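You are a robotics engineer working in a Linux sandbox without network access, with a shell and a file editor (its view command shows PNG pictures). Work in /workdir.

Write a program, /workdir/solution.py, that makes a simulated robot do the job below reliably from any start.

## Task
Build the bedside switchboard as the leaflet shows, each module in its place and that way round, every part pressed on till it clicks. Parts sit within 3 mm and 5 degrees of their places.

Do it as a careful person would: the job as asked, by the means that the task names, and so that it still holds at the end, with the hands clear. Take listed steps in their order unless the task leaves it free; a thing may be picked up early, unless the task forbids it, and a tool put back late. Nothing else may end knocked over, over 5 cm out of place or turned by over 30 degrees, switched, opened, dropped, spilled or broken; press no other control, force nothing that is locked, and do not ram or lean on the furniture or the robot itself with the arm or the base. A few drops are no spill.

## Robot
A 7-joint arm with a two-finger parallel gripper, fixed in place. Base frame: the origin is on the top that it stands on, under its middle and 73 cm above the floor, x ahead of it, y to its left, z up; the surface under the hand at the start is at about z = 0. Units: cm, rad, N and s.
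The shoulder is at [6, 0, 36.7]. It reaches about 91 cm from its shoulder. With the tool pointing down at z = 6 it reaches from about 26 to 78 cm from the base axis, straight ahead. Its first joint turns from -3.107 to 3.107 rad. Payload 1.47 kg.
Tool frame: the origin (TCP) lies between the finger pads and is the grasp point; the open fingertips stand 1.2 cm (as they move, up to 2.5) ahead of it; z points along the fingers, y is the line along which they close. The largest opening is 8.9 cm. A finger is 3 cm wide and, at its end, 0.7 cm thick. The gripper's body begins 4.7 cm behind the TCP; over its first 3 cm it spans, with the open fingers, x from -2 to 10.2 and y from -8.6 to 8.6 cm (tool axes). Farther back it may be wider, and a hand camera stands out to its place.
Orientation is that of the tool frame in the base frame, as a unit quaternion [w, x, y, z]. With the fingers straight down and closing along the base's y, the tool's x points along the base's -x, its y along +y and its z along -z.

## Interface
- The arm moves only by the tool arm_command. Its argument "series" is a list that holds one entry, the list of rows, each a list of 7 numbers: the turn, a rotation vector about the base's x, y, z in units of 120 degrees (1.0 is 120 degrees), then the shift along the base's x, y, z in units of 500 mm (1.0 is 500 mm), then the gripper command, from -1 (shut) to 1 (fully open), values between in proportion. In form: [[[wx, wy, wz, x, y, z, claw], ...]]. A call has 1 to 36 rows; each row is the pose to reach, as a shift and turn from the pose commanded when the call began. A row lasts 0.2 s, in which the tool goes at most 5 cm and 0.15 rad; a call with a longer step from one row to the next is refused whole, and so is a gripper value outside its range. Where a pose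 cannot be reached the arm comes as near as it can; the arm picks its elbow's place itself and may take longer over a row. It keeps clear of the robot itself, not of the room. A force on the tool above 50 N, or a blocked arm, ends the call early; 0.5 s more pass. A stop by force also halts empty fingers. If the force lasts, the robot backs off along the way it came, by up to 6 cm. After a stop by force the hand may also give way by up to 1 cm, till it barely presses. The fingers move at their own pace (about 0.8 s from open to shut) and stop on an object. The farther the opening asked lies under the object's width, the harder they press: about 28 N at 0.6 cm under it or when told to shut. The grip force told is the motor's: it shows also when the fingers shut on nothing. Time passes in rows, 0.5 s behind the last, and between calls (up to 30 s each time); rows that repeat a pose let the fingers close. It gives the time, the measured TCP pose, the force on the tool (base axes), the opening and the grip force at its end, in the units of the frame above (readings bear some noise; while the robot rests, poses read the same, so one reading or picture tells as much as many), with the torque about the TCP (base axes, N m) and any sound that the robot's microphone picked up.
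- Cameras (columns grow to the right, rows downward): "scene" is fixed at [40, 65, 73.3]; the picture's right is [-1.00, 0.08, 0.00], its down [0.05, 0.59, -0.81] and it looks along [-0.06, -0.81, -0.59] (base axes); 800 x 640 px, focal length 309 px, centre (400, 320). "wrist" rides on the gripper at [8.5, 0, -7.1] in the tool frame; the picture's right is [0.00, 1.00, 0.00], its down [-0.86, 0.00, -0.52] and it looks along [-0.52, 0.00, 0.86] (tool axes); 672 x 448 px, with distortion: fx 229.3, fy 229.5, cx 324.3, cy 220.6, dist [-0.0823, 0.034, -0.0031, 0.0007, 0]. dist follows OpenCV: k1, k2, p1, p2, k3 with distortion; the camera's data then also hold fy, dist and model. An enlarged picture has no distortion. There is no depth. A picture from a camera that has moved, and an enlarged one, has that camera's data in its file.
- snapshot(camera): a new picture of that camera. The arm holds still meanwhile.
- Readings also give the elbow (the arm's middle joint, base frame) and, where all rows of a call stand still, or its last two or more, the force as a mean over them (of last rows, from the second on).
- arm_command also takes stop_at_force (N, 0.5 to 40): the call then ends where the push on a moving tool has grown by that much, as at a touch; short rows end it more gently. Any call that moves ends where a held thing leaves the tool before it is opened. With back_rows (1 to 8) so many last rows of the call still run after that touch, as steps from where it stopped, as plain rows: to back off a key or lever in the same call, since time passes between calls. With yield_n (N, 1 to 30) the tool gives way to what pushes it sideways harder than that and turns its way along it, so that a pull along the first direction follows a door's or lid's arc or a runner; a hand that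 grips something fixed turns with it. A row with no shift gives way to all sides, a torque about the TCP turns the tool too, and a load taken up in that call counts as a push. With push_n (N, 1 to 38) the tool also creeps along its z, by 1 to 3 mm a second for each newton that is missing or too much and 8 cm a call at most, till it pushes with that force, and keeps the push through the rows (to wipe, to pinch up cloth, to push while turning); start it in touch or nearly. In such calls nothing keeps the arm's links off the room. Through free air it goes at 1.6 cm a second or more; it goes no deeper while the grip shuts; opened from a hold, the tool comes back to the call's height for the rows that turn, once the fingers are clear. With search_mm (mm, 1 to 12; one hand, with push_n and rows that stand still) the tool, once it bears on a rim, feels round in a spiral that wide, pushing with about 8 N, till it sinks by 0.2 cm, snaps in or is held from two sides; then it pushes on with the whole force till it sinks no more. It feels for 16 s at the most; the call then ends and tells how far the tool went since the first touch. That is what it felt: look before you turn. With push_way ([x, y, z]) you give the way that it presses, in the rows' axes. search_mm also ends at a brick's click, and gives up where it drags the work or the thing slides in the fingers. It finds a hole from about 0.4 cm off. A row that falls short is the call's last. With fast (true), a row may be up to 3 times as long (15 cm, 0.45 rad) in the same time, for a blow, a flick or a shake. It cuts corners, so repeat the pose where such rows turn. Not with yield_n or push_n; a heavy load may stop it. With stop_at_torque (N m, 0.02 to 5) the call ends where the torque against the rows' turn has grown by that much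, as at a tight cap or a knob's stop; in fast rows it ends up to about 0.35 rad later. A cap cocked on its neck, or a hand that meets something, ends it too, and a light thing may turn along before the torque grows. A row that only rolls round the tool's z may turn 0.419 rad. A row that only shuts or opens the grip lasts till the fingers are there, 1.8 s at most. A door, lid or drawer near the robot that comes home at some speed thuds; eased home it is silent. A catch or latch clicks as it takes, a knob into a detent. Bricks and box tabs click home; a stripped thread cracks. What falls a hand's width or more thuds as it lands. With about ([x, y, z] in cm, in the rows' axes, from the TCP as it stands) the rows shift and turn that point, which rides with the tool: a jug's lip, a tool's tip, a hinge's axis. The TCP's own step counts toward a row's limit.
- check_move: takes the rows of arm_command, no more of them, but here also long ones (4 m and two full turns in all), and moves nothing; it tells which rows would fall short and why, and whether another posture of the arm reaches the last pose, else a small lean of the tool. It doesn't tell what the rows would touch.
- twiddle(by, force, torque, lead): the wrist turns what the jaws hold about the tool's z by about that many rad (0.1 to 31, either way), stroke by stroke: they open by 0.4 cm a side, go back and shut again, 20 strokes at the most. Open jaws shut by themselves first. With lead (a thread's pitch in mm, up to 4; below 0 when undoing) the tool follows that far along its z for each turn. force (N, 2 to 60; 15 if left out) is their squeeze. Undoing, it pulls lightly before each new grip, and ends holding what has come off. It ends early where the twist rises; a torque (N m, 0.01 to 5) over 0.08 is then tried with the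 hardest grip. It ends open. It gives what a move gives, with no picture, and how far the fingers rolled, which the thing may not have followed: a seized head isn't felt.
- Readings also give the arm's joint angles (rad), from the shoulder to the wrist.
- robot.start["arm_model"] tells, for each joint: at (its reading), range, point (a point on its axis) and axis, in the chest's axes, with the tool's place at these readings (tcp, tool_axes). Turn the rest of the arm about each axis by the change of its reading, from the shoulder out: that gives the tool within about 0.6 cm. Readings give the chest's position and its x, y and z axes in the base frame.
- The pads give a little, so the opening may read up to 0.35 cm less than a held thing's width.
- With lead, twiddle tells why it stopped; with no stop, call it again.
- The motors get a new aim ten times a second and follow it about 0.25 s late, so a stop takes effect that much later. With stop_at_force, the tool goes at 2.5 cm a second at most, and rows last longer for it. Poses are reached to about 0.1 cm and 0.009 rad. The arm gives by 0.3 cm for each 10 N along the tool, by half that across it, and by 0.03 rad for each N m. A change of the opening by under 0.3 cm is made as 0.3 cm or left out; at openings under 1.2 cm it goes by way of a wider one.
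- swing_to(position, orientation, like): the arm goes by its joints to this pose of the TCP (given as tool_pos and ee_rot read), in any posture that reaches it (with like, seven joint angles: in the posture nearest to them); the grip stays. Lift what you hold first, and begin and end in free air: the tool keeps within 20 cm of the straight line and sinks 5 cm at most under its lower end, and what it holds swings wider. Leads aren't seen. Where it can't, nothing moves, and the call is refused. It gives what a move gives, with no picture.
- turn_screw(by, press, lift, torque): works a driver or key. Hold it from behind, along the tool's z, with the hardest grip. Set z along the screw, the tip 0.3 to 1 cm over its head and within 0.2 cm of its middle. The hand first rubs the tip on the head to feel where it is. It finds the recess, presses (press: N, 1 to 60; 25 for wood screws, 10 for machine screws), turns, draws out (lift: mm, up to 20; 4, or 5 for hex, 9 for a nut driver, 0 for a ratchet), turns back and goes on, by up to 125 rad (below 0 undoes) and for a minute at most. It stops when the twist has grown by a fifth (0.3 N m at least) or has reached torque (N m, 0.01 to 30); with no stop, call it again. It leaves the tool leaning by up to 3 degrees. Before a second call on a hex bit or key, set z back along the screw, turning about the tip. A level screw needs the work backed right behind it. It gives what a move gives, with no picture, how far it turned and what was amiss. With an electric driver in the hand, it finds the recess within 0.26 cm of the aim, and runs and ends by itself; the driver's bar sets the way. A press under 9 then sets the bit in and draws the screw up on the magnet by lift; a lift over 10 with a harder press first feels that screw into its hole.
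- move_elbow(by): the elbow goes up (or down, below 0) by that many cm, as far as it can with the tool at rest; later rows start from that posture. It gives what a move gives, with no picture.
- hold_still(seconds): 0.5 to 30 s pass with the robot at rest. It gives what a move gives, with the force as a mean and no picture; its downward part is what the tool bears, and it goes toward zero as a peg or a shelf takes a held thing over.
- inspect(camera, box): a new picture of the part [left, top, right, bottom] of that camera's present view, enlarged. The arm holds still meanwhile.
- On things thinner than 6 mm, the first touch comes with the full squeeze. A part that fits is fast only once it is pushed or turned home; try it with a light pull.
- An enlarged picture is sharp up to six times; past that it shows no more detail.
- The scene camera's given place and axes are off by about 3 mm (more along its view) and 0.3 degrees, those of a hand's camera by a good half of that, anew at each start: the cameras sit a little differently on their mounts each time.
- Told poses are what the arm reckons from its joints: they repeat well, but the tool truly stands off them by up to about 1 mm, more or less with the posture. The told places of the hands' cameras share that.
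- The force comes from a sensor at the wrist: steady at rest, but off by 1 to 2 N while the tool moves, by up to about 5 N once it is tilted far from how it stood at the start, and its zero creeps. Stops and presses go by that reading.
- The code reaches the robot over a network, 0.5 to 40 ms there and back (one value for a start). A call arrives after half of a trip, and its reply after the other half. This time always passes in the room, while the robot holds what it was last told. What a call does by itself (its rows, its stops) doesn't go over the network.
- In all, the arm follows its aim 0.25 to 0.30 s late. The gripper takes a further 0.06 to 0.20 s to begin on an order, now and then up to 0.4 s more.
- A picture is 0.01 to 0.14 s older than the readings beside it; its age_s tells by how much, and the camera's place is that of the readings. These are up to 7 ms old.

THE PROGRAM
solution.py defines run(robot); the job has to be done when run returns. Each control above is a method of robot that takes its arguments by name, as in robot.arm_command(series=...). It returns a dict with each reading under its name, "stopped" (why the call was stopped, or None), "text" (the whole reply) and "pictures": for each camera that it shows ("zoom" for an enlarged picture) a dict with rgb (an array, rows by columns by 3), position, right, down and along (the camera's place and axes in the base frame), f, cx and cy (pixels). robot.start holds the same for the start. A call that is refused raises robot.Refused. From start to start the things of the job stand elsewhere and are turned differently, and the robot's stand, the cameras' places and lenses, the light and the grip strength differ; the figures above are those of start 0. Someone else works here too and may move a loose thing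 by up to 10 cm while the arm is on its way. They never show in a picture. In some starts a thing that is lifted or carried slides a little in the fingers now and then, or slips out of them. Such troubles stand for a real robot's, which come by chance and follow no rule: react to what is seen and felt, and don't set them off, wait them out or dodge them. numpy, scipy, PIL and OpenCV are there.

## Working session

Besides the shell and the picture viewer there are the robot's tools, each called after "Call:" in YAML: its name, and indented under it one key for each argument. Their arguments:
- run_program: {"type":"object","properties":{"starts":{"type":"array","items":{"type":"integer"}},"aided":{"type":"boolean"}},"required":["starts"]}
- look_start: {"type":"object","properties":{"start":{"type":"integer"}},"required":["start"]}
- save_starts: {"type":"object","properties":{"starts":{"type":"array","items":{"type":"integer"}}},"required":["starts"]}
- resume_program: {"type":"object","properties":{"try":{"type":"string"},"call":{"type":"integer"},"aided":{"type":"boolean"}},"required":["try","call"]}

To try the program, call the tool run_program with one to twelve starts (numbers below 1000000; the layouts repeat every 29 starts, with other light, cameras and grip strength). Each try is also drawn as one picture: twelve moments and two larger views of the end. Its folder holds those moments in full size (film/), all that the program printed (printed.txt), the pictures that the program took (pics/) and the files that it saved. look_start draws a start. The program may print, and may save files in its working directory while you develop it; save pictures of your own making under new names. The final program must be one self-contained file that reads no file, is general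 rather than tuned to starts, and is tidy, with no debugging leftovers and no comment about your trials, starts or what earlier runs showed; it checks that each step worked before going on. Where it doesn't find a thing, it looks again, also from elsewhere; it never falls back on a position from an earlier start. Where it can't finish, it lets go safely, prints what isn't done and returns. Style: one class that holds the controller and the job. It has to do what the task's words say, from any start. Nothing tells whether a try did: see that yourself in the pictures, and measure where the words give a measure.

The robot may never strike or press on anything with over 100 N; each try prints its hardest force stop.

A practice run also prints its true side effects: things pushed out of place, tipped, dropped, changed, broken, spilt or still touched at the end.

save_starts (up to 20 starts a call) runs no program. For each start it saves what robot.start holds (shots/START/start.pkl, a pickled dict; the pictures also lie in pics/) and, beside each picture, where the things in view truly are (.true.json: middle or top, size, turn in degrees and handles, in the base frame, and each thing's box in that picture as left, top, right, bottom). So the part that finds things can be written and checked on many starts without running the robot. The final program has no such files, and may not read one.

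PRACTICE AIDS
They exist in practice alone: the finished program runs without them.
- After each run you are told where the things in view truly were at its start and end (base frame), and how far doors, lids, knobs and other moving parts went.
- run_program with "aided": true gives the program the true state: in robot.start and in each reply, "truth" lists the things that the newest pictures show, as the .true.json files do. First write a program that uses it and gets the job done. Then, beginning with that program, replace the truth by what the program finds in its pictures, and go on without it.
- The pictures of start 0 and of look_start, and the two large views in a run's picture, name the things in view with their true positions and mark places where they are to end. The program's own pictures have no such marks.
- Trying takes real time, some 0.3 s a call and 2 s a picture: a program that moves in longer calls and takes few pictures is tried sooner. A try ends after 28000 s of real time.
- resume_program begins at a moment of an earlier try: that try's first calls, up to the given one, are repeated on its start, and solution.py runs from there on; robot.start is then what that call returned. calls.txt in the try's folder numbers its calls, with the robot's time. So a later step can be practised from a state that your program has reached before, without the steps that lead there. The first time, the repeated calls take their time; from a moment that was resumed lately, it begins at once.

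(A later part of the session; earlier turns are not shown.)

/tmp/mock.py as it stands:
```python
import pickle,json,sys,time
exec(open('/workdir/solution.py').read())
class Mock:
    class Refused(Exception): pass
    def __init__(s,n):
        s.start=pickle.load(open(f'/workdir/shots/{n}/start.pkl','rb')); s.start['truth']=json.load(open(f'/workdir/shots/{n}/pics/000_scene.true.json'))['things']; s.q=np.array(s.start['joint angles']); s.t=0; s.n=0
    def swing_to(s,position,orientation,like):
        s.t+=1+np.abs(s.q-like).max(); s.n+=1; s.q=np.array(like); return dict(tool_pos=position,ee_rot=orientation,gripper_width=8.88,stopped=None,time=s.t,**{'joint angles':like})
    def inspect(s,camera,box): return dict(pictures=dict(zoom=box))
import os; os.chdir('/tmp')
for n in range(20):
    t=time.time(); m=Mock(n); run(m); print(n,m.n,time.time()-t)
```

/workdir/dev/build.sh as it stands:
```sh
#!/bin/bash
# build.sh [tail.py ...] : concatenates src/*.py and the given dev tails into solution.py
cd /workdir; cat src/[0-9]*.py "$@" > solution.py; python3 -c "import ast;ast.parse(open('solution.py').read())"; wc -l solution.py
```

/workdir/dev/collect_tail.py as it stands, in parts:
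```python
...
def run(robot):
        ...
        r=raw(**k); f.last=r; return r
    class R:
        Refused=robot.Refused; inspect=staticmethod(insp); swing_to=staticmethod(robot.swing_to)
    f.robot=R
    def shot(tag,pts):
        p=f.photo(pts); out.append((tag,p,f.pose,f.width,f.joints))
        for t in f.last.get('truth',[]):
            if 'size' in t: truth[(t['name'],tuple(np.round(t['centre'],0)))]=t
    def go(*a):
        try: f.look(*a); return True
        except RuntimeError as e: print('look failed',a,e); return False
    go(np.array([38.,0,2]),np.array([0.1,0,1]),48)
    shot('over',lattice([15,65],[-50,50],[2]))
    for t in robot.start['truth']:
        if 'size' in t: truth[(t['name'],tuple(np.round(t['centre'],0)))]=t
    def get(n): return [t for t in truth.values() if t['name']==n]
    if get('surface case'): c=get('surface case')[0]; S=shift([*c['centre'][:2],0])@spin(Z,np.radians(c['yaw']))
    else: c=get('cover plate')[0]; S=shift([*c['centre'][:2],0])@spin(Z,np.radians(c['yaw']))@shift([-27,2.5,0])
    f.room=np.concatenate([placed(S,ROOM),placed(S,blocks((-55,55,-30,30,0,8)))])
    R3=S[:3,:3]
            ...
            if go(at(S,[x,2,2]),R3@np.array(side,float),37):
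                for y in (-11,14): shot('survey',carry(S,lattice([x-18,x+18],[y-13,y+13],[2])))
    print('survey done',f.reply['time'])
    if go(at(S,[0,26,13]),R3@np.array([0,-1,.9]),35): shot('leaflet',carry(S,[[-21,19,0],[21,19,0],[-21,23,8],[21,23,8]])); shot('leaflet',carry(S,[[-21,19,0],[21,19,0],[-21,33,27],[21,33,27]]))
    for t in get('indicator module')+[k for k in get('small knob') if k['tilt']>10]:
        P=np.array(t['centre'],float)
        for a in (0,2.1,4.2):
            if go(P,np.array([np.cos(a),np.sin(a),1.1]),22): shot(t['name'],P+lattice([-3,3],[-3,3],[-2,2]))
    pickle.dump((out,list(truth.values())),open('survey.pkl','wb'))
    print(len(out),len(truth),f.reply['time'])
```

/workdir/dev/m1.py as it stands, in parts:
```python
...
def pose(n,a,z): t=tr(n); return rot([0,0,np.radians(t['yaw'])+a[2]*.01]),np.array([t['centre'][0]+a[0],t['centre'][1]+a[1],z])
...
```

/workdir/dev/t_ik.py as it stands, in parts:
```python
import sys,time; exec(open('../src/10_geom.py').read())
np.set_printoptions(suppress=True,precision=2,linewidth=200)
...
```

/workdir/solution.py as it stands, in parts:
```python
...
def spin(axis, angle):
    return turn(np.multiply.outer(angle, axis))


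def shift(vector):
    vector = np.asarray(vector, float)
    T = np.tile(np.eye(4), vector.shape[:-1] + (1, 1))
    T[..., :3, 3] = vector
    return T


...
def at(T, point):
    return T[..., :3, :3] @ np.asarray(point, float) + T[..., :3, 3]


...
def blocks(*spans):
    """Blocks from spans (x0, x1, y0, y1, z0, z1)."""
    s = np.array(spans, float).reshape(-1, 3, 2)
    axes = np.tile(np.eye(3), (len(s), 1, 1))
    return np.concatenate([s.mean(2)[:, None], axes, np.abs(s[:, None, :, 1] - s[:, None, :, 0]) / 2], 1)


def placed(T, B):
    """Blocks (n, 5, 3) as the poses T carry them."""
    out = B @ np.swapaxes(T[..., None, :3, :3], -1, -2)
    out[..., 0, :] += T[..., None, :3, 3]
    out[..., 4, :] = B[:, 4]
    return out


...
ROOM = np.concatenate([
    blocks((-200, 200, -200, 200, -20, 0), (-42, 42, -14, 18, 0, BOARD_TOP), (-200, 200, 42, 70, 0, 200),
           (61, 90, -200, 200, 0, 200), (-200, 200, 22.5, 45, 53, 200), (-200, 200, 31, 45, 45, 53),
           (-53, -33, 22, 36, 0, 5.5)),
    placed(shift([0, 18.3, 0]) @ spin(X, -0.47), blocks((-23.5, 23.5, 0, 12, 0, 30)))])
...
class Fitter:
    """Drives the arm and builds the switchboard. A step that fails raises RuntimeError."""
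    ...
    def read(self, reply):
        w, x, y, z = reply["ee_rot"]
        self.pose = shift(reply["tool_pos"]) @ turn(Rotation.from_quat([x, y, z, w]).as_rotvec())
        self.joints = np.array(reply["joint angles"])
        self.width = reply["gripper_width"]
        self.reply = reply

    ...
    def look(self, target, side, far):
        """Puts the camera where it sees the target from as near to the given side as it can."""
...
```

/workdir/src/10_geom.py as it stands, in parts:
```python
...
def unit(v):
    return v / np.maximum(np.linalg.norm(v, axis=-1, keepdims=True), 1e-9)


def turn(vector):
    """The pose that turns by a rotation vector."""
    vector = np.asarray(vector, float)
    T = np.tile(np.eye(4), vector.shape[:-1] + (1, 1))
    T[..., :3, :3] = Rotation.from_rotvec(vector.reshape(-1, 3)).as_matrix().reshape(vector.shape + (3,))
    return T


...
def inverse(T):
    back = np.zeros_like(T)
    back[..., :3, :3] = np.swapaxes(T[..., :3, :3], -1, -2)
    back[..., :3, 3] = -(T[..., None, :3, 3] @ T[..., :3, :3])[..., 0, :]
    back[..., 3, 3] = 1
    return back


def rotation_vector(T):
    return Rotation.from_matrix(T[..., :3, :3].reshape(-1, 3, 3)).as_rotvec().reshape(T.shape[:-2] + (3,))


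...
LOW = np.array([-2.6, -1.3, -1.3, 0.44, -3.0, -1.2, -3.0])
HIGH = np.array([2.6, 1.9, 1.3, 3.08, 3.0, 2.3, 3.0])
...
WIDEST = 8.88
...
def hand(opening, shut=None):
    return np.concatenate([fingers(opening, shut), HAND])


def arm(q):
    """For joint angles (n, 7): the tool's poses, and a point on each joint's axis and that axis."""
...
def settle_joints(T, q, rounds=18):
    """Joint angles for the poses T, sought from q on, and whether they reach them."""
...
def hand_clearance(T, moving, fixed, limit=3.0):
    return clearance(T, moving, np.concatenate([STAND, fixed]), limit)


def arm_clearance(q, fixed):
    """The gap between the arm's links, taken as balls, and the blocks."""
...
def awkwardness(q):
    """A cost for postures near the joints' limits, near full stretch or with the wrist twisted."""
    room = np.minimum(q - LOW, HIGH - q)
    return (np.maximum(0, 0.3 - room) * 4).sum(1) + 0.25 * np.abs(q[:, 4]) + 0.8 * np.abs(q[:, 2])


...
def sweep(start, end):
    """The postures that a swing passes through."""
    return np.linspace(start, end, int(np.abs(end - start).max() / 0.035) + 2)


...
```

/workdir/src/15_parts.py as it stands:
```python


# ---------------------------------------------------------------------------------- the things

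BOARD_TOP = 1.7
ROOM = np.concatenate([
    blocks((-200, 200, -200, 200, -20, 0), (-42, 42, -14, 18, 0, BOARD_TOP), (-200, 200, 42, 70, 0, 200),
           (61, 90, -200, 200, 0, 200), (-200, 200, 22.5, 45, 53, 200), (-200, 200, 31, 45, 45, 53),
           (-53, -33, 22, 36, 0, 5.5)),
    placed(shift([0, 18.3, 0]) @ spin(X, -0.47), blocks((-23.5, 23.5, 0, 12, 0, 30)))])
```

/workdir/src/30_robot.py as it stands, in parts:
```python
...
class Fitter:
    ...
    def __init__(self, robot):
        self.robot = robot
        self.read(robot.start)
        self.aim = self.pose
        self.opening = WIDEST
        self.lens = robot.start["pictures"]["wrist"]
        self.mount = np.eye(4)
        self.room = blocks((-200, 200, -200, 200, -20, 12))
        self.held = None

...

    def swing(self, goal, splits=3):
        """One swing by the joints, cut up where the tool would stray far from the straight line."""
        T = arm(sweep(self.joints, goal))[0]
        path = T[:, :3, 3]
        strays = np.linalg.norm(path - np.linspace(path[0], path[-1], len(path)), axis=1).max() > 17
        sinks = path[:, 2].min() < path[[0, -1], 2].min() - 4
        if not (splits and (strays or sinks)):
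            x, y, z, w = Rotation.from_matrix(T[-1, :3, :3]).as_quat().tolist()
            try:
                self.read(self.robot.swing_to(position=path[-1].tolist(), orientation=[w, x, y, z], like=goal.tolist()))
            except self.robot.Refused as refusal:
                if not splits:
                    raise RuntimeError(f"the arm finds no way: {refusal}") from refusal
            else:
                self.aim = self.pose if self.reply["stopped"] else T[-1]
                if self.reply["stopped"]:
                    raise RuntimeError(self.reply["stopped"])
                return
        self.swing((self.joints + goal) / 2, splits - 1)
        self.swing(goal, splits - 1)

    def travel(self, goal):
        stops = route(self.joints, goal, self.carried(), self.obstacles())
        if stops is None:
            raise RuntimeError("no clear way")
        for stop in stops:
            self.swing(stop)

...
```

View /workdir/runs/012_start3/film.png

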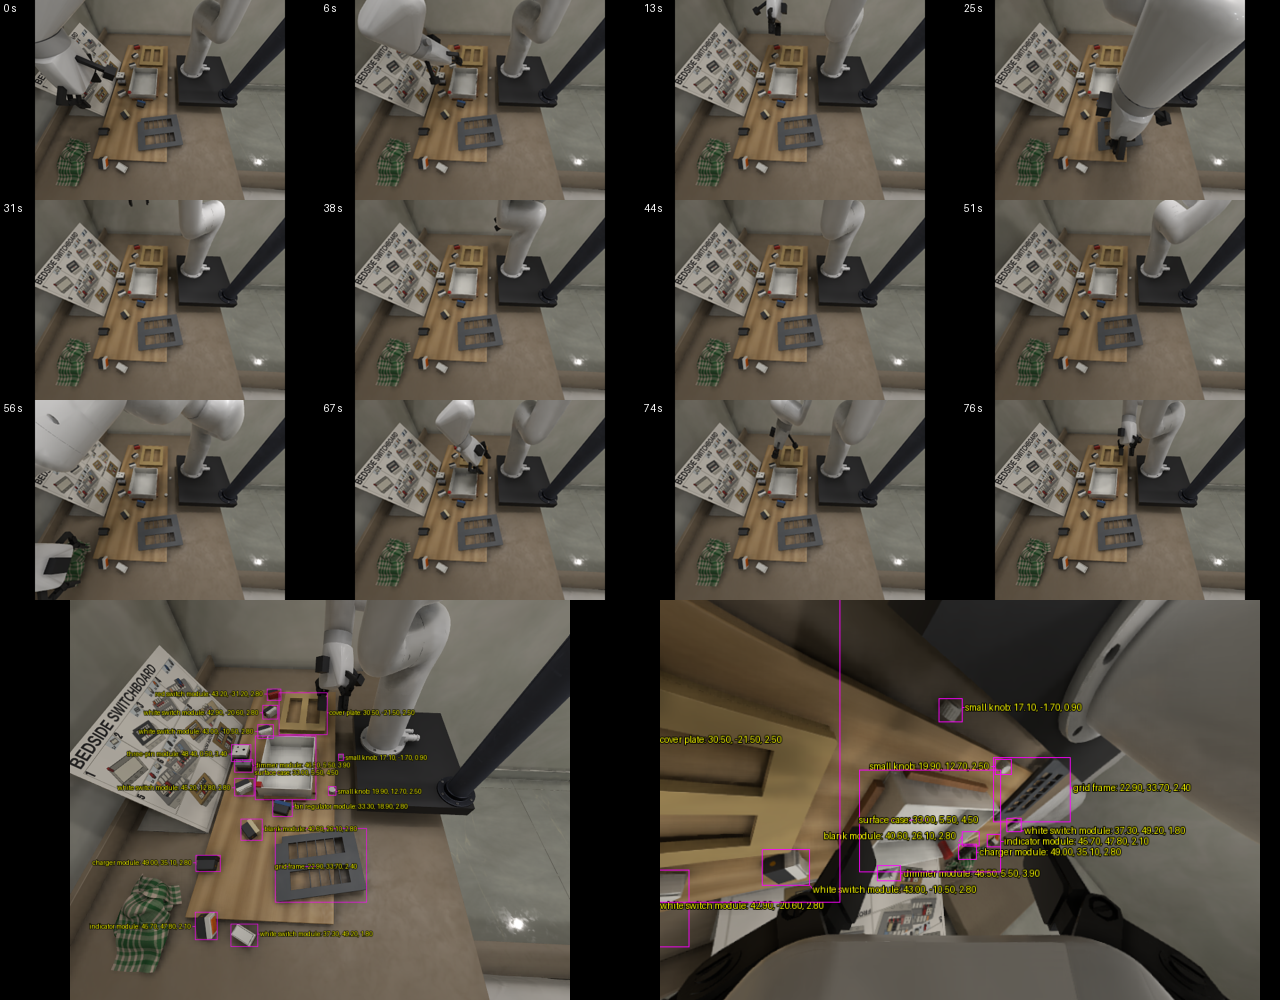

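```bash
cd /workdir; cat > /tmp/t1.py <<'E'
import pickle
exec(open('/workdir/solution.py').read())
np.set_printoptions(suppress=True,precision=2,linewidth=200)
o,t=pickle.load(open('runs/012_start3/survey.pkl','rb'))
class M:
    class Refused(Exception): pass
    start=pickle.load(open('shots/3/start.pkl','rb'))
    def swing_to(s,position,orientation,like):
        print(np.array(like),np.array(position)); return dict(tool_pos=position,ee_rot=orientation,gripper_width=8.88,stopped=None,**{'joint angles':like})
f=Fitter(M()); f.joints=o[24][4]; print(f.joints)
S=shift([33,5.5,0])@spin(Z,-np.pi/2); f.room=np.concatenate([placed(S,ROOM),placed(S,blocks((-55,55,-30,30,0,8)))])
f.look(at(S,[0,26,13]),S[:3,:3]@np.array([0,-1,.9]),35)
for x in o[1::2]: print(x[4],x[2][:3,3])
E
python3 /tmp/t1.py; sed -n '47,54p' runs/012_start3/calls.txt
```

```text
[-0.86  0.49 -0.05  1.51  0.11  1.45  0.12]
[-0.86 -0.06 -0.05  1.51  0.11  1.45  0.12] [ 38.57 -37.82  55.91]
[-0.69 -0.45 -0.03  2.04 -1.01  0.38 -0.12] [ 44.04 -35.6   70.86]
[-0.52 -0.85 -0.    2.57 -2.13 -0.69 -0.36] [40.07  1.7  48.99]
[-0.52 -0.3  -0.    2.57 -2.13 -0.69 -0.36] [41.96  0.63 32.12]
[-0.12 -0.13 -0.03  2.28  0.26  1.31 -2.33] [40.5   0.63 29.02]
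[ 0.42  0.14  0.04  2.01 -0.1   1.36 -1.02] [43.08 15.99 26.74]
[ 1.24 -0.49  0.02  2.78 -0.53  1.29 -2.5 ] [22.45 15.71 24.86]
[-0.59 -0.15 -0.04  2.47  0.53  1.19 -0.82] [ 37.18 -10.16  25.17]
[ 0.6   0.13  0.03  2.02  0.45  1.08 -1.7 ] [40.55 34.66 29.1 ]
[ 1.    0.94  0.01  0.77 -0.06  1.75 -0.05] [40.25 50.87 27.11]
[ 1.16 -0.12  0.09  2.35 -0.33  0.85 -1.68] [23.8  39.46 27.7 ]
[ 0.07  0.41 -0.    2.08  0.91  1.35 -2.58] [44.86 20.54 20.2 ]
[-0.89  0.28 -0.01  1.75  0.14  1.44 -2.49] [ 37.82 -34.11  29.35]
[-0.45  0.04  0.16  2.17 -0.35  1.18 -1.63] [ 43.05 -18.    26.73]
[-1.81 -0.12 -0.07  2.73  0.99  1.19 -2.59] [ 14.61 -28.52  21.28]
[-0.86  0.49 -0.05  1.51  0.11  1.45  0.12] [ 40.3  -39.87  26.99]
[0.83 1.   0.01 0.98 0.09 1.37 0.75] [47.54 48.89 15.62]
[ 0.91  0.46 -0.02  2.13  0.46  0.17  2.55] [43.75 44.04 15.03]
[ 0.48  0.11  0.06  2.67  2.72 -0.67  1.53] [22.96  0.26 15.28]
47 44.4 s swing_to
48 46.4 s swing_to
49 47.8 s swing_to
50 51.2 s swing_to
51 53.4 s swing_to
52 54.9 s swing_to
53 56.3 s swing_to
54 56.4 s inspect
```

```bash
cd /workdir; cat > dev/x_swing.py <<'E'

import pickle
def run(robot):
    np.set_printoptions(suppress=True,precision=2,linewidth=200)
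    f=Fitter(robot); log=[]
    S=shift([48.4,1.8,0])@spin(Z,np.radians(-135)); room=np.concatenate([placed(S,ROOM),placed(S,blocks((-55,55,-30,30,0,8)))])
    def sw(q):
        q=np.array(q,float); T=arm(q[None])[0][0]; x,y,z,w=Rotation.from_matrix(T[:3,:3]).as_quat().tolist(); a=f.joints
        t=f.reply['time']
        try: f.read(robot.swing_to(position=T[:3,3].tolist(),orientation=[w,x,y,z],like=q.tolist())); log.append((a,q,f.joints,f.reply['time']-t,f.reply['stopped'])); return True
        except robot.Refused as e: log.append((a,q,None,0,str(e))); return False
    A=np.array([0.5,-0.45,-0.03,2.04,-1.01,0.38,-0.12]); B=np.array([0.7,-0.85,0,2.57,-2.13,-0.69,-0.36])
    sw([0.3,-0.2,0,2.0,0,1,2]); sw([0.4,-0.3,0,2.0,-.5,.7,1])
    for s in np.linspace(0,1,9): sw(A+s*(B-A))
    rng=np.random.default_rng(0)
    for k in range(110):
        while True:
            q=np.clip(f.joints+rng.normal(0,[.2,.25,0,.3,.8,.6,.8]),LOW,HIGH); q[2]=0
            w=sweep(f.joints,q); T=arm(w)[0]; p=T[:,:3,3]
            if np.linalg.norm(p-np.linspace(p[0],p[-1],len(p)),axis=1).max()>14 or p[:,2].min()<p[[0,-1],2].min()-3 or T[-1,2,2]>0.2 or abs(q[0]-.4)>.9: continue
            if hand_clearance(T,hand(8.9),room,6).min()>4 and arm_clearance(w,room).min()>4: break
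        sw(q)
    pickle.dump(log,open('log.pkl','wb'))
    print(sum(l[2] is None for l in log),len(log))
E
dev/build.sh dev/x_swing.py
```

```text
433 solution.py
```

Call:
run_program:
  starts: [1]

```text
start 1: the simulator could not run this start; take another
```

```bash
cd /workdir; ls runs; ls -la runs/013* 2>/dev/null; cat runs/013*/printed.txt 2>/dev/null | tail; free -m
```

```text
002_start1
003_start1
004_start1
005_start1
006_start2
007_start2
008_start2
009_start2
010_start2
011_start10
011_start3
011_start4
011_start5
011_start6
011_start7
012_start10
012_start16
012_start3
012_start7
013_start1
total 36
drwxr-xr-x  4 agent agent  4096 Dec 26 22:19 .
drwxr-xr-x 22 agent agent  4096 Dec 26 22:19 ..
drwxr-xr-x  2 agent agent  4096 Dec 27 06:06 .link
drwxr-xr-x  2 agent agent  4096 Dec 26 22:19 pics
-rw-r--r--  1 agent agent     0 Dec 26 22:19 printed.txt
-rw-r--r--  1 agent agent 19167 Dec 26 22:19 solution.py
               total        used        free      shared  buff/cache   available
Mem:            3984         286        3699          13         216        3698
Swap:              0           0           0
```

```bash
cd /workdir
cat > /tmp/mock2.py <<'E'
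import pickle,json,sys,time,os
exec(open('/workdir/solution.py').read())
class Mock:
    class Refused(Exception): pass
    def __init__(s,n):
        s.start=pickle.load(open(f'/workdir/shots/{n}/start.pkl','rb')); s.q=np.array(s.start['joint angles']); s.t=0; s.n=0
    def swing_to(s,position,orientation,like):
        s.n+=1; print(s.n,end=' ',flush=True); return dict(tool_pos=position,ee_rot=orientation,gripper_width=8.88,stopped=None,time=s.t,**{'joint angles':like})
os.chdir('/tmp'); run(Mock(1))
E
timeout 20 python3 /tmp/mock2.py; echo " rc $?"; ls -la runs/013_start1/.link runs/013_start1/pics
```

```text
1 2 3 4 5 6 7 8 9 10 11  rc 124
runs/013_start1/.link:
total 108
drwxr-xr-x 2 agent agent 4096 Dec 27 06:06 .
drwxr-xr-x 4 agent agent 4096 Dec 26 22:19 ..
-rw-r--r-- 1 agent agent 1617 Jan  1  1970 answer0
-rw-r--r-- 1 agent agent  829 Jan  1  1970 answer1
-rw-r--r-- 1 agent agent  847 Jan  1  1970 answer10
-rw-r--r-- 1 agent agent  841 Jan  1  1970 answer11
-rw-r--r-- 1 agent agent  839 Jan  1  1970 answer2
-rw-r--r-- 1 agent agent  841 Jan  1  1970 answer3
-rw-r--r-- 1 agent agent  843 Jan  1  1970 answer4
-rw-r--r-- 1 agent agent  837 Jan  1  1970 answer5
-rw-r--r-- 1 agent agent  837 Jan  1  1970 answer6
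-rw-r--r-- 1 agent agent  845 Jan  1  1970 answer7
-rw-r--r-- 1 agent agent  839 Jan  1  1970 answer8
-rw-r--r-- 1 agent agent  841 Jan  1  1970 answer9
-rw-r--r-- 1 agent agent  262 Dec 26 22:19 call1
-rw-r--r-- 1 agent agent  346 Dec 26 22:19 call10
-rw-r--r-- 1 agent agent  286 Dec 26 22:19 call11
-rw-r--r-- 1 agent agent  268 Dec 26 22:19 call2
-rw-r--r-- 1 agent agent  267 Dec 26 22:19 call3
-rw-r--r-- 1 agent agent  291 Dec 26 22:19 call4
-rw-r--r-- 1 agent agent  292 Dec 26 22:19 call5
-rw-r--r-- 1 agent agent  292 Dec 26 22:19 call6
-rw-r--r-- 1 agent agent  315 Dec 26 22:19 call7
-rw-r--r-- 1 agent agent  293 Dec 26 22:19 call8
-rw-r--r-- 1 agent agent  322 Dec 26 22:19 call9
-rw-r--r-- 1 agent agent    4 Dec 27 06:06 end
-rw-r--r-- 1 agent agent    5 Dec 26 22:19 pid
-rw-r--r-- 1 agent agent    0 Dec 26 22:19 up

runs/013_start1/pics:
total 1116
drwxr-xr-x 2 agent agent   4096 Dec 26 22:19 .
drwxr-xr-x 4 agent agent   4096 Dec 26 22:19 ..
-rw-r--r-- 1 agent agent    193 Jan  1  1970 000_scene.json
-rw-r--r-- 1 agent agent 741223 Jan  1  1970 000_scene.png
-rw-r--r-- 1 agent agent    267 Jan  1  1970 000_wrist.json
-rw-r--r-- 1 agent agent 383451 Jan  1  1970 000_wrist.png
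```

```bash
cd /workdir; cat > dev/guard.py <<'E'

import faulthandler,sys
faulthandler.dump_traceback_later(GUARD, exit=True, file=sys.__stderr__)
E
cat > dev/build.sh <<'E'
#!/bin/bash
# build.sh [guard_seconds tail.py ...] : concatenates src/*.py (and, for practice, a wall-clock guard and tails) into solution.py
cd /workdir; cat src/[0-9]*.py > solution.py
if [ $# -gt 0 ]; then sed "s/GUARD/$1/" dev/guard.py >> solution.py; shift; [ $# -gt 0 ] && cat "$@" >> solution.py; fi
python3 -c "import ast;ast.parse(open('solution.py').read())"; wc -l solution.py; grep -n "^\s*while " solution.py
E
python3 - <<'E'
p='src/15_parts.py'; s=open(p).read()
s+='''UNKNOWN_ROOM = np.concatenate([
    blocks((-200, 200, -200, 200, -20, 12)),
    placed(spin(Z, np.linspace(-1.6, 1.6, 9)), blocks((50, 90, -90, 90, 45, 200), (52, 90, -90, 90, 0, 22))).reshape(-1, 5, 3)])
'''
open(p,'w').write(s)
p='src/30_robot.py'; s=open(p).read()
s=s.replace("self.room = blocks((-200, 200, -200, 200, -20, 12))","self.room = UNKNOWN_ROOM")
s=s.replace('''    def swing(self''','''    def glide(self, *goals, opening=None, step=3.0, hold=0, **options):
        """Moves the tool straight through the goals; tells whether the call was cut short."""
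        self.opening = self.opening if opening is None else opening
        path = [self.aim]
        for goal in goals:
            start = path[-1]
            way, twist = (goal - start)[:3, 3], rotation_vector(goal @ inverse(start))
            count = int(max(np.linalg.norm(way) / step, np.linalg.norm(twist) / 0.12)) + 1
            for share in np.arange(1, count + 1) / count:
                path.append(turn(share * twist) @ start)
                path[-1][:3, 3] = start[:3, 3] + share * way
        path = np.array(path[1:] + path[-1:] * hold)
        claw = np.full((len(path), 1), np.clip(2 * self.opening / WIDEST - 1, -1, 1))
        rows = np.hstack([rotation_vector(path @ inverse(self.aim)) / np.radians(120), (path - self.aim)[:, :3, 3] / 50, claw])
        self.read(self.robot.arm_command(series=[rows.tolist()], **options))
        stopped = self.reply["stopped"]
        self.aim = self.pose if stopped or "push_n" in options else path[-1]
        return stopped

    def swing(self''')
open(p,'w').write(s)
p='src/10_geom.py'; s=open(p).read()
s=s.replace("return (np.maximum(0, 0.3 - room) * 4).sum(1) + 0.25 * np.abs(q[:, 4]) + 0.8 * np.abs(q[:, 2])","twist = 0.25 * np.abs(q[:, 4]) + 0.8 * np.abs(q[:, 2]) + 2 * np.clip(0.4 - q[:, 5], 0, 0.5)\n    return (np.maximum(0, 0.3 - room) * 4).sum(1) + twist")
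open(p,'w').write(s)
p='dev/collect_tail.py'; s=open(p).read()
s=s.replace("swing_to=staticmethod(robot.swing_to)","swing_to=staticmethod(sw); arm_command=staticmethod(robot.arm_command)")
s=s.replace("    class R:","""    log=[]
    def sw(**k):
        a=f.joints
        try: r=robot.swing_to(**k); log.append((a,np.array(k['like']),np.array(r['joint angles']))); return r
        except robot.Refused as e: log.append((a,np.array(k['like']),None)); raise
    class R:""")
s=s.replace("    go(np.array([38.,0,2]),np.array([0.1,0,1]),48)","""    out_=f.pose[:3,3]*[1,1,0]; f.glide(shift(-unit(out_)*max(0,np.linalg.norm(out_)-36))@f.pose)
    go(np.array([38.,0,2]),np.array([-0.1,0,1]),46)""")
s=s.replace("    pickle.dump((out,","""    rng=np.random.default_rng(int(abs(S[0,3]*100)))
    for k in range(8):
        try:
            q=np.array([rng.uniform(-.5,.5),rng.uniform(-.7,0),0,rng.uniform(2.2,2.9),rng.uniform(-3,3),rng.uniform(-1,.6),rng.uniform(-3,3)])
            T=arm(q[None])[0]
            if T[0,2,2]<0 and hand_clearance(T,hand(8.9),f.room,6)[0]>4 and arm_clearance(q[None],f.room)[0]>4: f.travel(q)
        except RuntimeError as e: pass
    pickle.dump(log,open('log.pkl','wb'))
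    pickle.dump((out,""")
open(p,'w').write(s)
p='/tmp/mock.py'; s=open(p).read()
s=s.replace("    def inspect","""    def arm_command(s,series,**k):
        r=np.array(series[0][-1]); T=arm(s.q[None])[0][0]; N=turn(r[:3]*np.radians(120))@T; N[:3,3]=T[:3,3]+r[3:6]*50; q,ok=settle_joints(N[None],s.q[None]); x,y,z,w=Rotation.from_matrix(N[:3,:3]).as_quat()
        return s.swing_to(N[:3,3],[w,x,y,z],q[0])
    def inspect""")
open(p,'w').write(s)
E
dev/build.sh 600 dev/collect_tail.py; timeout 200 python3 /tmp/mock.py 2>&1 | cut -c1-130| grep -v "survey done" | paste - - | tail -30
```

```text
487 solution.py
30 16 64.44758822401967	0 28 1.2997102737426758
30 16 66.63675424388246	1 27 1.1694884300231934
30 16 87.93115083139863	2 38 1.5406298637390137
33 15 84.3854099616431	3 39 1.7481718063354492
30 16 81.12889752374721	4 29 1.4198620319366455
33 16 89.61861716631074	5 36 1.3841829299926758
30 16 64.834787997337	6 28 1.3395733833312988
30 16 78.80462440184463	7 32 1.5732736587524414
30 16 89.61326680732954	8 36 1.403214454650879
33 16 95.76657390126256	9 38 1.3249664306640625
30 16 79.0082230618705	10 36 1.1644856929779053
30 16 71.76171039556186	11 30 1.56801176071167
33 16 69.56918720163284	12 32 1.2524924278259277
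30 16 85.6920221124273	13 36 1.4006693363189697
30 16 71.13653169263263	14 31 1.1453945636749268
30 16 75.36079450685865	15 36 1.1457772254943848
36 16 92.73791448745332	16 37 1.3740365505218506
30 16 65.31931061344557	17 28 1.3433923721313477
33 16 91.77506146934616	18 34 1.3773517608642578
30 16 71.89343279607486	19 32 1.9721901416778564
```

Call:
run_program:
  starts: [0,4,5,8,9,12,13,19]
  aided: true

```text
start 0: the program ran to its end; ended at 64 s after 58 calls; force stops 0; side effects: none; picture: runs/014_start0/film.png
truly, at the start (base frame, cm): grid frame middle [53.4, 23.8, 2.4], turned -114.0 degrees; indicator module middle [71.5, 13.4, 2.8], turned -153.0 degrees; white switch module middle [85.3, 18.9, 1.9], turned 37.0 degrees; white switch module middle [50.6, -15.8, 2.8], turned 173.0 degrees; white switch module middle [24.3, -36.3, 2.8], turned -126.0 degrees; white switch module middle [55.2, -8.5, 2.8], turned 48.0 degrees; dimmer module middle [57.3, 7.7, 2.8], turned -149.0 degrees; fan regulator module middle [64.5, 2.4, 2.8], turned 109.0 degrees; three-pin module middle [43.6, -19.3, 3.4], turned 54.0 degrees; red switch module middle [34.1, -40.4, 2.1], turned -51.0 degrees; charger module middle [67.4, 8.6, 2.8], turned -12.0 degrees; blank module middle [62.9, -2.8, 3.4], turned -135.0 degrees; cover plate middle [24.0, -19.1, 2.5], turned -135.0 degrees; small knob middle [37.6, 6.2, 2.5], turned -154.0 degrees; small knob middle [30.1, 1.3, 2.5], turned 48.0 degrees; surface case middle [44.9, -1.8, 4.5], turned -135.0 degrees
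truly, at the end (base frame, cm): grid frame middle [53.4, 23.8, 2.4], turned -114.0 degrees; indicator module middle [71.5, 13.4, 2.8], turned -153.0 degrees; white switch module middle [85.3, 18.9, 1.9], turned 37.0 degrees; white switch module middle [50.6, -15.8, 2.8], turned 173.0 degrees; white switch module middle [24.3, -36.3, 2.8], turned -126.0 degrees; white switch module middle [55.2, -8.5, 2.8], turned 48.0 degrees; dimmer module middle [57.3, 7.7, 2.8], turned -149.0 degrees; fan regulator module middle [64.5, 2.4, 2.8], turned 109.0 degrees; three-pin module middle [43.6, -19.3, 3.4], turned 54.0 degrees; red switch module middle [34.1, -40.4, 2.1], turned -51.0 degrees; charger module middle [67.4, 8.6, 2.8], turned -12.0 degrees; blank module middle [62.9, -2.8, 3.4], turned -135.0 degrees; cover plate middle [24.0, -19.1, 2.5], turned -135.0 degrees; small knob middle [37.6, 6.2, 2.5], turned -154.0 degrees; small knob middle [30.1, 1.3, 2.5], turned 48.0 degrees; yellow tray middle [55.9, -41.0, 61.7], turned -135.0 degrees
survey done 30.3
30 16 64.0

start 4: the program ran to its end; ended at 76 s after 65 calls; force stops 0; side effects: none; picture: runs/014_start4/film.png
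truly, at the start (base frame, cm): grid frame middle [52.0, 27.9, 2.4], turned -52.0 degrees; indicator module middle [73.0, 23.9, 1.9], turned 38.0 degrees; white switch module middle [67.6, 12.1, 2.8], turned 69.0 degrees; white switch module middle [37.0, -20.9, 2.8], turned 108.0 degrees; white switch module middle [7.6, -33.8, 1.8], turned -124.0 degrees; white switch module middle [51.6, -7.1, 3.5], turned -135.0 degrees; dimmer module middle [41.7, -15.6, 2.8], turned -155.0 degrees; fan regulator module middle [60.8, 3.6, 2.8], turned -46.0 degrees; three-pin module middle [32.2, -26.5, 3.4], turned -135.0 degrees; red switch module middle [19.8, -33.4, 2.8], turned 9.0 degrees; charger module middle [68.1, 5.3, 2.8], turned 49.0 degrees; blank module middle [49.6, 5.4, 2.8], turned -161.0 degrees; cover plate middle [17.0, -19.1, 2.5], turned -135.0 degrees; small knob middle [39.2, 17.0, 2.5], turned 64.0 degrees; small knob middle [29.1, 7.3, 2.5], turned 144.0 degrees; switchboard leaflet middle [59.8, -22.7, 13.3], turned -134.0 degrees
truly, at the end (base frame, cm): grid frame middle [52.0, 27.9, 2.4], turned -52.0 degrees; indicator module middle [73.0, 23.9, 1.9], turned 38.0 degrees; white switch module middle [67.6, 12.1, 2.8], turned 69.0 degrees; white switch module middle [37.0, -20.9, 2.8], turned 108.0 degrees; white switch module middle [7.6, -33.8, 1.8], turned -124.0 degrees; white switch module middle [51.6, -7.1, 3.5], turned -135.0 degrees; dimmer module middle [41.7, -15.6, 2.8], turned -155.0 degrees; fan regulator module middle [60.8, 3.6, 2.8], turned -46.0 degrees; three-pin module middle [32.2, -26.5, 3.4], turned -135.0 degrees; red switch module middle [19.8, -33.4, 2.8], turned 9.0 degrees; charger module middle [68.1, 5.3, 2.8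], turned 49.0 degrees; blank module middle [49.6, 5.4, 2.8], turned -161.0 degrees; cover plate middle [17.0, -19.1, 2.5], turned -135.0 degrees; small knob middle [39.2, 17.0, 2.5], turned 64.0 degrees; small knob middle [29.1, 7.3, 2.5], turned 144.0 degrees; surface case middle [37.8, -1.8, 4.5], turned -135.0 degrees
survey done 29.9
30 17 76.4

start 5: the program ran to its end; ended at 91 s after 69 calls; force stops 0; side effects: none; picture: runs/014_start5/film.png
truly, at the start (base frame, cm): grid frame middle [63.3, -26.5, 2.4], turned 90.0 degrees; indicator module middle [59.8, -49.5, 2.8], turned -158.0 degrees; white switch module middle [75.2, -40.7, 2.8], turned -58.0 degrees; white switch module middle [23.5, -46.5, 3.5], turned 180.0 degrees; white switch module middle [-8.4, -50.4, 1.1], turned 89.0 degrees; white switch module middle [19.4, -43.7, 2.8], turned 1.0 degrees; dimmer module middle [51.7, -29.3, 2.8], turned 74.0 degrees; fan regulator module middle [53.3, -41.3, 2.8], turned -144.0 degrees; three-pin module middle [14.0, -46.5, 3.4], turned 180.0 degrees; red switch module middle [6.0, -47.0, 2.8], turned -81.0 degrees; charger module middle [48.4, -21.6, 2.8], turned 5.0 degrees; blank module middle [33.8, -46.5, 2.8], turned 58.0 degrees; cover plate middle [8.5, -30.5, 2.5], turned -180.0 degrees; small knob middle [32.8, -12.4, 0.9], turned -13.0 degrees; small knob middle [33.7, -23.1, 2.5], turned 174.0 degrees; surface case middle [35.5, -33.0, 4.5], turned 180.0 degrees
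truly, at the end (base frame, cm): grid frame middle [63.3, -26.5, 2.4], turned 90.0 degrees; indicator module middle [59.8, -49.5, 2.8], turned -158.0 degrees; white switch module middle [75.2, -40.7, 2.8], turned -58.0 degrees; white switch module middle [23.5, -46.5, 3.5], turned 180.0 degrees; white switch module middle [-8.4, -50.4, 1.1], turned 89.0 degrees; white switch module middle [19.4, -43.7, 2.8], turned 1.0 degrees; dimmer module middle [51.7, -29.3, 2.8], turned 74.0 degrees; fan regulator module middle [53.3, -41.3, 2.8], turned -144.0 degrees; three-pin module middle [14.0, -46.5, 3.4], turned 180.0 degrees; red switch module middle [6.0, -47.0, 2.8], turned -81.0 degrees; charger module middle [48.4, -21.6, 2.8], turned 5.0 degrees; blank module middle [33.8, -46.5, 2.8], turned 58.0 degrees; cover plate middle [8.5, -30.5, 2.5], turned -180.0 degrees; small knob middle [32.8, -12.4, 0.9], turned -13.0 degrees; small knob middle [33.7, -23.1, 2.5], turned 174.0 degrees; surface case middle [35.5, -33.0, 4.5], turned 180.0 degrees
survey done 33.0
33 17 91.4

start 8: the program ran to its end; ended at 102 s after 72 calls; force stops 0; side effects: none; picture: runs/014_start8/film.png
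truly, at the start (base frame, cm): grid frame middle [18.4, 31.4, 2.4], turned 135.0 degrees; indicator module middle [22.8, 42.8, 2.8], turned 77.0 degrees; white switch module middle [27.0, 46.8, 1.9], turned 45.0 degrees; white switch module middle [58.7, 7.1, 3.5], turned -45.0 degrees; white switch module middle [80.5, -15.6, 1.1], turned -63.0 degrees; white switch module middle [44.8, 19.6, 2.8], turned -107.0 degrees; dimmer module middle [37.2, 28.7, 2.8], turned 70.0 degrees; fan regulator module middle [53.1, 10.8, 2.8], turned -87.0 degrees; three-pin module middle [62.6, -1.3, 3.4], turned -134.0 degrees; red switch module middle [72.2, -11.3, 2.8], turned 101.0 degrees; charger module middle [33.2, 32.5, 3.4], turned -45.0 degrees; blank module middle [41.7, 24.0, 3.4], turned -45.0 degrees; cover plate middle [58.0, -14.8, 2.5], turned -45.0 degrees; small knob middle [24.9, 7.1, 2.5], turned -37.0 degrees; small knob middle [33.4, -4.4, 2.5], turned 99.0 degrees; surface case middle [40.7, 6.0, 4.5], turned -45.0 degrees
truly, at the end (base frame, cm): grid frame middle [18.4, 31.4, 2.4], turned 135.0 degrees; indicator module middle [22.8, 42.8, 2.8], turned 77.0 degrees; white switch module middle [27.0, 46.8, 1.9], turned 45.0 degrees; white switch module middle [58.7, 7.1, 3.5], turned -45.0 degrees; white switch module middle [80.5, -15.6, 1.1], turned -63.0 degrees; white switch module middle [44.8, 19.6, 2.8], turned -107.0 degrees; dimmer module middle [37.2, 28.7, 2.8], turned 70.0 degrees; fan regulator module middle [53.1, 10.8, 2.8], turned -87.0 degrees; three-pin module middle [62.6, -1.3, 3.4], turned -134.0 degrees; red switch module middle [72.2, -11.3, 2.8], turned 101.0 degrees; charger module middle [33.2, 32.5, 3.4], turned -45.0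 degrees; blank module middle [41.7, 24.0, 3.4], turned -45.0 degrees; cover plate middle [58.0, -14.8, 2.5], turned -45.0 degrees; small knob middle [24.9, 7.1, 2.5], turned -37.0 degrees; small knob middle [33.4, -4.4, 2.5], turned 99.0 degrees; orange sprayer head middle [81.3, 9.2, 62.4], turned -45.0 degrees
survey done 42.2
30 18 102.0

start 9: the program ran to its end; ended at 106 s after 73 calls; force stops 0; side effects: none; picture: runs/014_start9/film.png
truly, at the start (base frame, cm): grid frame middle [11.3, 31.4, 2.4], turned -28.0 degrees; indicator module middle [18.6, 43.4, 2.3], turned 140.0 degrees; white switch module middle [26.5, 43.8, 2.8], turned 160.0 degrees; white switch module middle [55.0, 13.2, 2.8], turned 174.0 degrees; white switch module middle [79.6, -15.3, 2.1], turned -45.0 degrees; white switch module middle [46.0, 19.8, 3.5], turned -45.0 degrees; dimmer module middle [35.8, 20.6, 2.8], turned 165.0 degrees; fan regulator module middle [37.5, 28.3, 3.9], turned -45.0 degrees; three-pin module middle [62.2, -1.6, 3.4], turned -59.0 degrees; red switch module middle [78.7, -2.7, 1.8], turned 63.0 degrees; charger module middle [33.2, 32.5, 3.4], turned -45.0 degrees; blank module middle [41.7, 24.0, 3.4], turned -45.0 degrees; cover plate middle [58.0, -14.8, 2.5], turned -45.0 degrees; small knob middle [16.3, 8.6, 0.9], turned 145.0 degrees; small knob middle [33.5, -5.7, 2.5], turned 3.0 degrees; surface case middle [40.7, 6.0, 4.5], turned -45.0 degrees
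truly, at the end (base frame, cm): grid frame middle [11.3, 31.4, 2.4], turned -28.0 degrees; indicator module middle [18.6, 43.4, 2.3], turned 140.0 degrees; white switch module middle [26.5, 43.8, 2.8], turned 160.0 degrees; white switch module middle [55.0, 13.2, 2.8], turned 174.0 degrees; white switch module middle [79.6, -15.3, 2.1], turned -45.0 degrees; white switch module middle [46.0, 19.8, 3.5], turned -45.0 degrees; dimmer module middle [35.8, 20.6, 2.8], turned 165.0 degrees; fan regulator module middle [37.5, 28.3, 3.9], turned -45.0 degrees; three-pin module middle [62.2, -1.6, 3.4], turned -59.0 degrees; red switch module middle [78.7, -2.7, 1.8], turned 63.0 degrees; charger module middle [33.2, 32.5, 3.4], turned -45.0 degrees; blank module middle [41.7, 24.0, 3.4], turned -45.0 degrees; cover plate middle [58.0, -14.8, 2.5], turned -45.0 degrees; small knob middle [16.3, 8.6, 0.9], turned 145.0 degrees; small knob middle [33.5, -5.7, 2.5], turned 3.0 degrees; orange sprayer head middle [81.3, 9.2, 62.4], turned -45.0 degrees
survey done 43.8
33 17 105.7

start 12: the program ran to its end; ended at 70 s after 65 calls; force stops 0; side effects: none; picture: runs/014_start12/film.png
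truly, at the start (base frame, cm): grid frame middle [60.0, 25.0, 2.4], turned 8.0 degrees; indicator module middle [71.8, 6.2, 2.8], turned -142.0 degrees; white switch module middle [46.4, 16.2, 2.8], turned 64.0 degrees; white switch module middle [45.2, -23.6, 2.8], turned 150.0 degrees; white switch module middle [18.3, -35.0, 2.2], turned -140.0 degrees; white switch module middle [58.7, -7.1, 3.5], turned -135.0 degrees; dimmer module middle [52.4, 10.4, 2.8], turned 28.0 degrees; fan regulator module middle [50.1, -14.8, 2.8], turned 45.0 degrees; three-pin module middle [39.2, -26.5, 3.4], turned -135.0 degrees; red switch module middle [32.2, -42.0, 2.1], turned -45.0 degrees; charger module middle [86.5, 20.0, 1.7], turned 52.0 degrees; blank module middle [66.6, 0.6, 2.8], turned 9.0 degrees; cover plate middle [24.0, -19.1, 2.5], turned -135.0 degrees; small knob middle [29.2, 8.7, 0.8], turned 102.0 degrees; small knob middle [42.4, 10.0, 2.5], turned 48.0 degrees; surface case middle [44.9, -1.8, 4.5], turned -135.0 degrees
truly, at the end (base frame, cm): grid frame middle [60.0, 25.0, 2.4], turned 8.0 degrees; indicator module middle [71.8, 6.2, 2.8], turned -142.0 degrees; white switch module middle [46.4, 16.2, 2.8], turned 64.0 degrees; white switch module middle [45.2, -23.6, 2.8], turned 150.0 degrees; white switch module middle [18.3, -35.0, 2.2], turned -140.0 degrees; white switch module middle [58.7, -7.1, 3.5], turned -135.0 degrees; dimmer module middle [52.4, 10.4, 2.8], turned 28.0 degrees; fan regulator module middle [50.1, -14.8, 2.8], turned 45.0 degrees; three-pin module middle [39.2, -26.5, 3.4], turned -135.0 degrees; red switch module middle [32.2, -42.0, 2.1], turned -45.0 degrees; charger module middle [86.5, 20.0, 1.7], turned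 52.0 degrees; blank module middle [66.6, 0.6, 2.8], turned 9.0 degrees; cover plate middle [24.0, -19.1, 2.5], turned -135.0 degrees; small knob middle [29.2, 8.7, 0.8], turned 102.0 degrees; small knob middle [42.4, 10.0, 2.5], turned 48.0 degrees; yellow tray middle [55.9, -41.0, 61.7], turned -135.0 degrees
survey done 31.9
33 16 70.3

start 13: the program ran to its end; ended at 88 s after 66 calls; force stops 0; side effects: none; picture: runs/014_start13/film.png
truly, at the start (base frame, cm): grid frame middle [33.9, 13.9, 2.4], turned 81.0 degrees; indicator module middle [57.3, 15.4, 1.1], turned 174.0 degrees; white switch module middle [40.3, 29.2, 1.1], turned 48.0 degrees; white switch module middle [46.5, -26.5, 3.5], turned -90.0 degrees; white switch module middle [53.0, -46.8, 2.0], turned 0.0 degrees; white switch module middle [48.8, 6.8, 2.8], turned -19.0 degrees; dimmer module middle [48.0, -19.9, 2.8], turned 35.0 degrees; fan regulator module middle [45.5, -12.7, 2.8], turned 101.0 degrees; three-pin module middle [43.2, -35.5, 3.4], turned -53.0 degrees; red switch module middle [52.6, -53.6, 2.1], turned 0.0 degrees; charger module middle [49.4, 31.9, 1.7], turned 88.0 degrees; blank module middle [34.0, -0.5, 2.8], turned 109.0 degrees; cover plate middle [30.5, -41.5, 2.5], turned -90.0 degrees; small knob middle [20.1, 4.1, 2.5], turned -118.0 degrees; small knob middle [18.0, -19.3, 0.8], turned 32.0 degrees; surface case middle [33.0, -14.5, 4.5], turned -90.0 degrees
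truly, at the end (base frame, cm): grid frame middle [33.9, 13.9, 2.4], turned 81.0 degrees; indicator module middle [57.3, 15.4, 1.1], turned 174.0 degrees; white switch module middle [40.3, 29.2, 1.1], turned 48.0 degrees; white switch module middle [46.5, -26.5, 3.5], turned -90.0 degrees; white switch module middle [53.0, -46.8, 2.0], turned 0.0 degrees; white switch module middle [48.8, 6.8, 2.8], turned -19.0 degrees; dimmer module middle [48.0, -19.9, 2.8], turned 35.0 degrees; fan regulator module middle [45.5, -12.7, 2.8], turned 101.0 degrees; three-pin module middle [43.2, -35.5, 3.4], turned -53.0 degrees; red switch module middle [52.6, -53.6, 2.1], turned 0.0 degrees; charger module middle [49.4, 31.9, 1.7], turned 88.0 degrees; blank module middle [34.0, -0.5, 2.8], turned 109.0 degrees; cover plate middle [30.5, -41.5, 2.5], turned -90.0 degrees; small knob middle [20.1, 4.1, 2.5], turned -118.0 degrees; small knob middle [18.0, -19.3, 0.8], turned 32.0 degrees; surface case middle [33.0, -14.5, 4.5], turned -90.0 degrees
survey done 41.5
30 17 87.5

start 19: the program ran to its end; ended at 90 s after 68 calls; force stops 0; side effects: none; picture: runs/014_start19/film.png
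truly, at the start (base frame, cm): grid frame middle [25.1, 41.2, 2.4], turned -70.0 degrees; indicator module middle [49.1, 49.5, 2.8], turned -93.0 degrees; white switch module middle [42.9, 45.0, 2.8], turned -44.0 degrees; white switch module middle [46.5, 3.5, 3.5], turned -90.0 degrees; white switch module middle [41.8, -28.4, 1.1], turned -131.0 degrees; white switch module middle [44.5, 21.3, 2.8], turned 8.0 degrees; dimmer module middle [48.7, 13.4, 2.8], turned 34.0 degrees; fan regulator module middle [47.7, 29.3, 2.8], turned -101.0 degrees; three-pin module middle [45.9, -4.7, 3.4], turned 161.0 degrees; red switch module middle [52.5, -24.4, 1.9], turned -11.0 degrees; charger module middle [44.0, 58.0, 2.1], turned 96.0 degrees; blank module middle [39.4, 33.6, 2.8], turned -15.0 degrees; cover plate middle [30.5, -11.5, 2.5], turned -90.0 degrees; small knob middle [19.8, 22.8, 2.5], turned 150.0 degrees; small knob middle [21.1, 7.9, 2.5], turned -127.0 degrees; switchboard leaflet middle [62.0, 15.5, 13.3], turned -90.0 degrees
truly, at the end (base frame, cm): grid frame middle [25.1, 41.2, 2.4], turned -70.0 degrees; indicator module middle [49.1, 49.5, 2.8], turned -93.0 degrees; white switch module middle [42.9, 45.0, 2.8], turned -44.0 degrees; white switch module middle [46.5, 3.5, 3.5], turned -90.0 degrees; white switch module middle [41.8, -28.4, 1.1], turned -131.0 degrees; white switch module middle [44.5, 21.3, 2.8], turned 8.0 degrees; dimmer module middle [48.7, 13.4, 2.8], turned 34.0 degrees; fan regulator module middle [47.7, 29.3, 2.8], turned -101.0 degrees; three-pin module middle [45.9, -4.7, 3.4], turned 161.0 degrees; red switch module middle [52.5, -24.4, 1.9], turned -11.0 degrees; charger module middle [44.0, 58.0, 2.1],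 turned 96.0 degrees; blank module middle [39.4, 33.6, 2.8], turned -15.0 degrees; cover plate middle [30.5, -11.5, 2.5], turned -90.0 degrees; small knob middle [19.8, 22.8, 2.5], turned 150.0 degrees; small knob middle [21.1, 7.9, 2.5], turned -127.0 degrees
survey done 38.6
30 17 90.5
```

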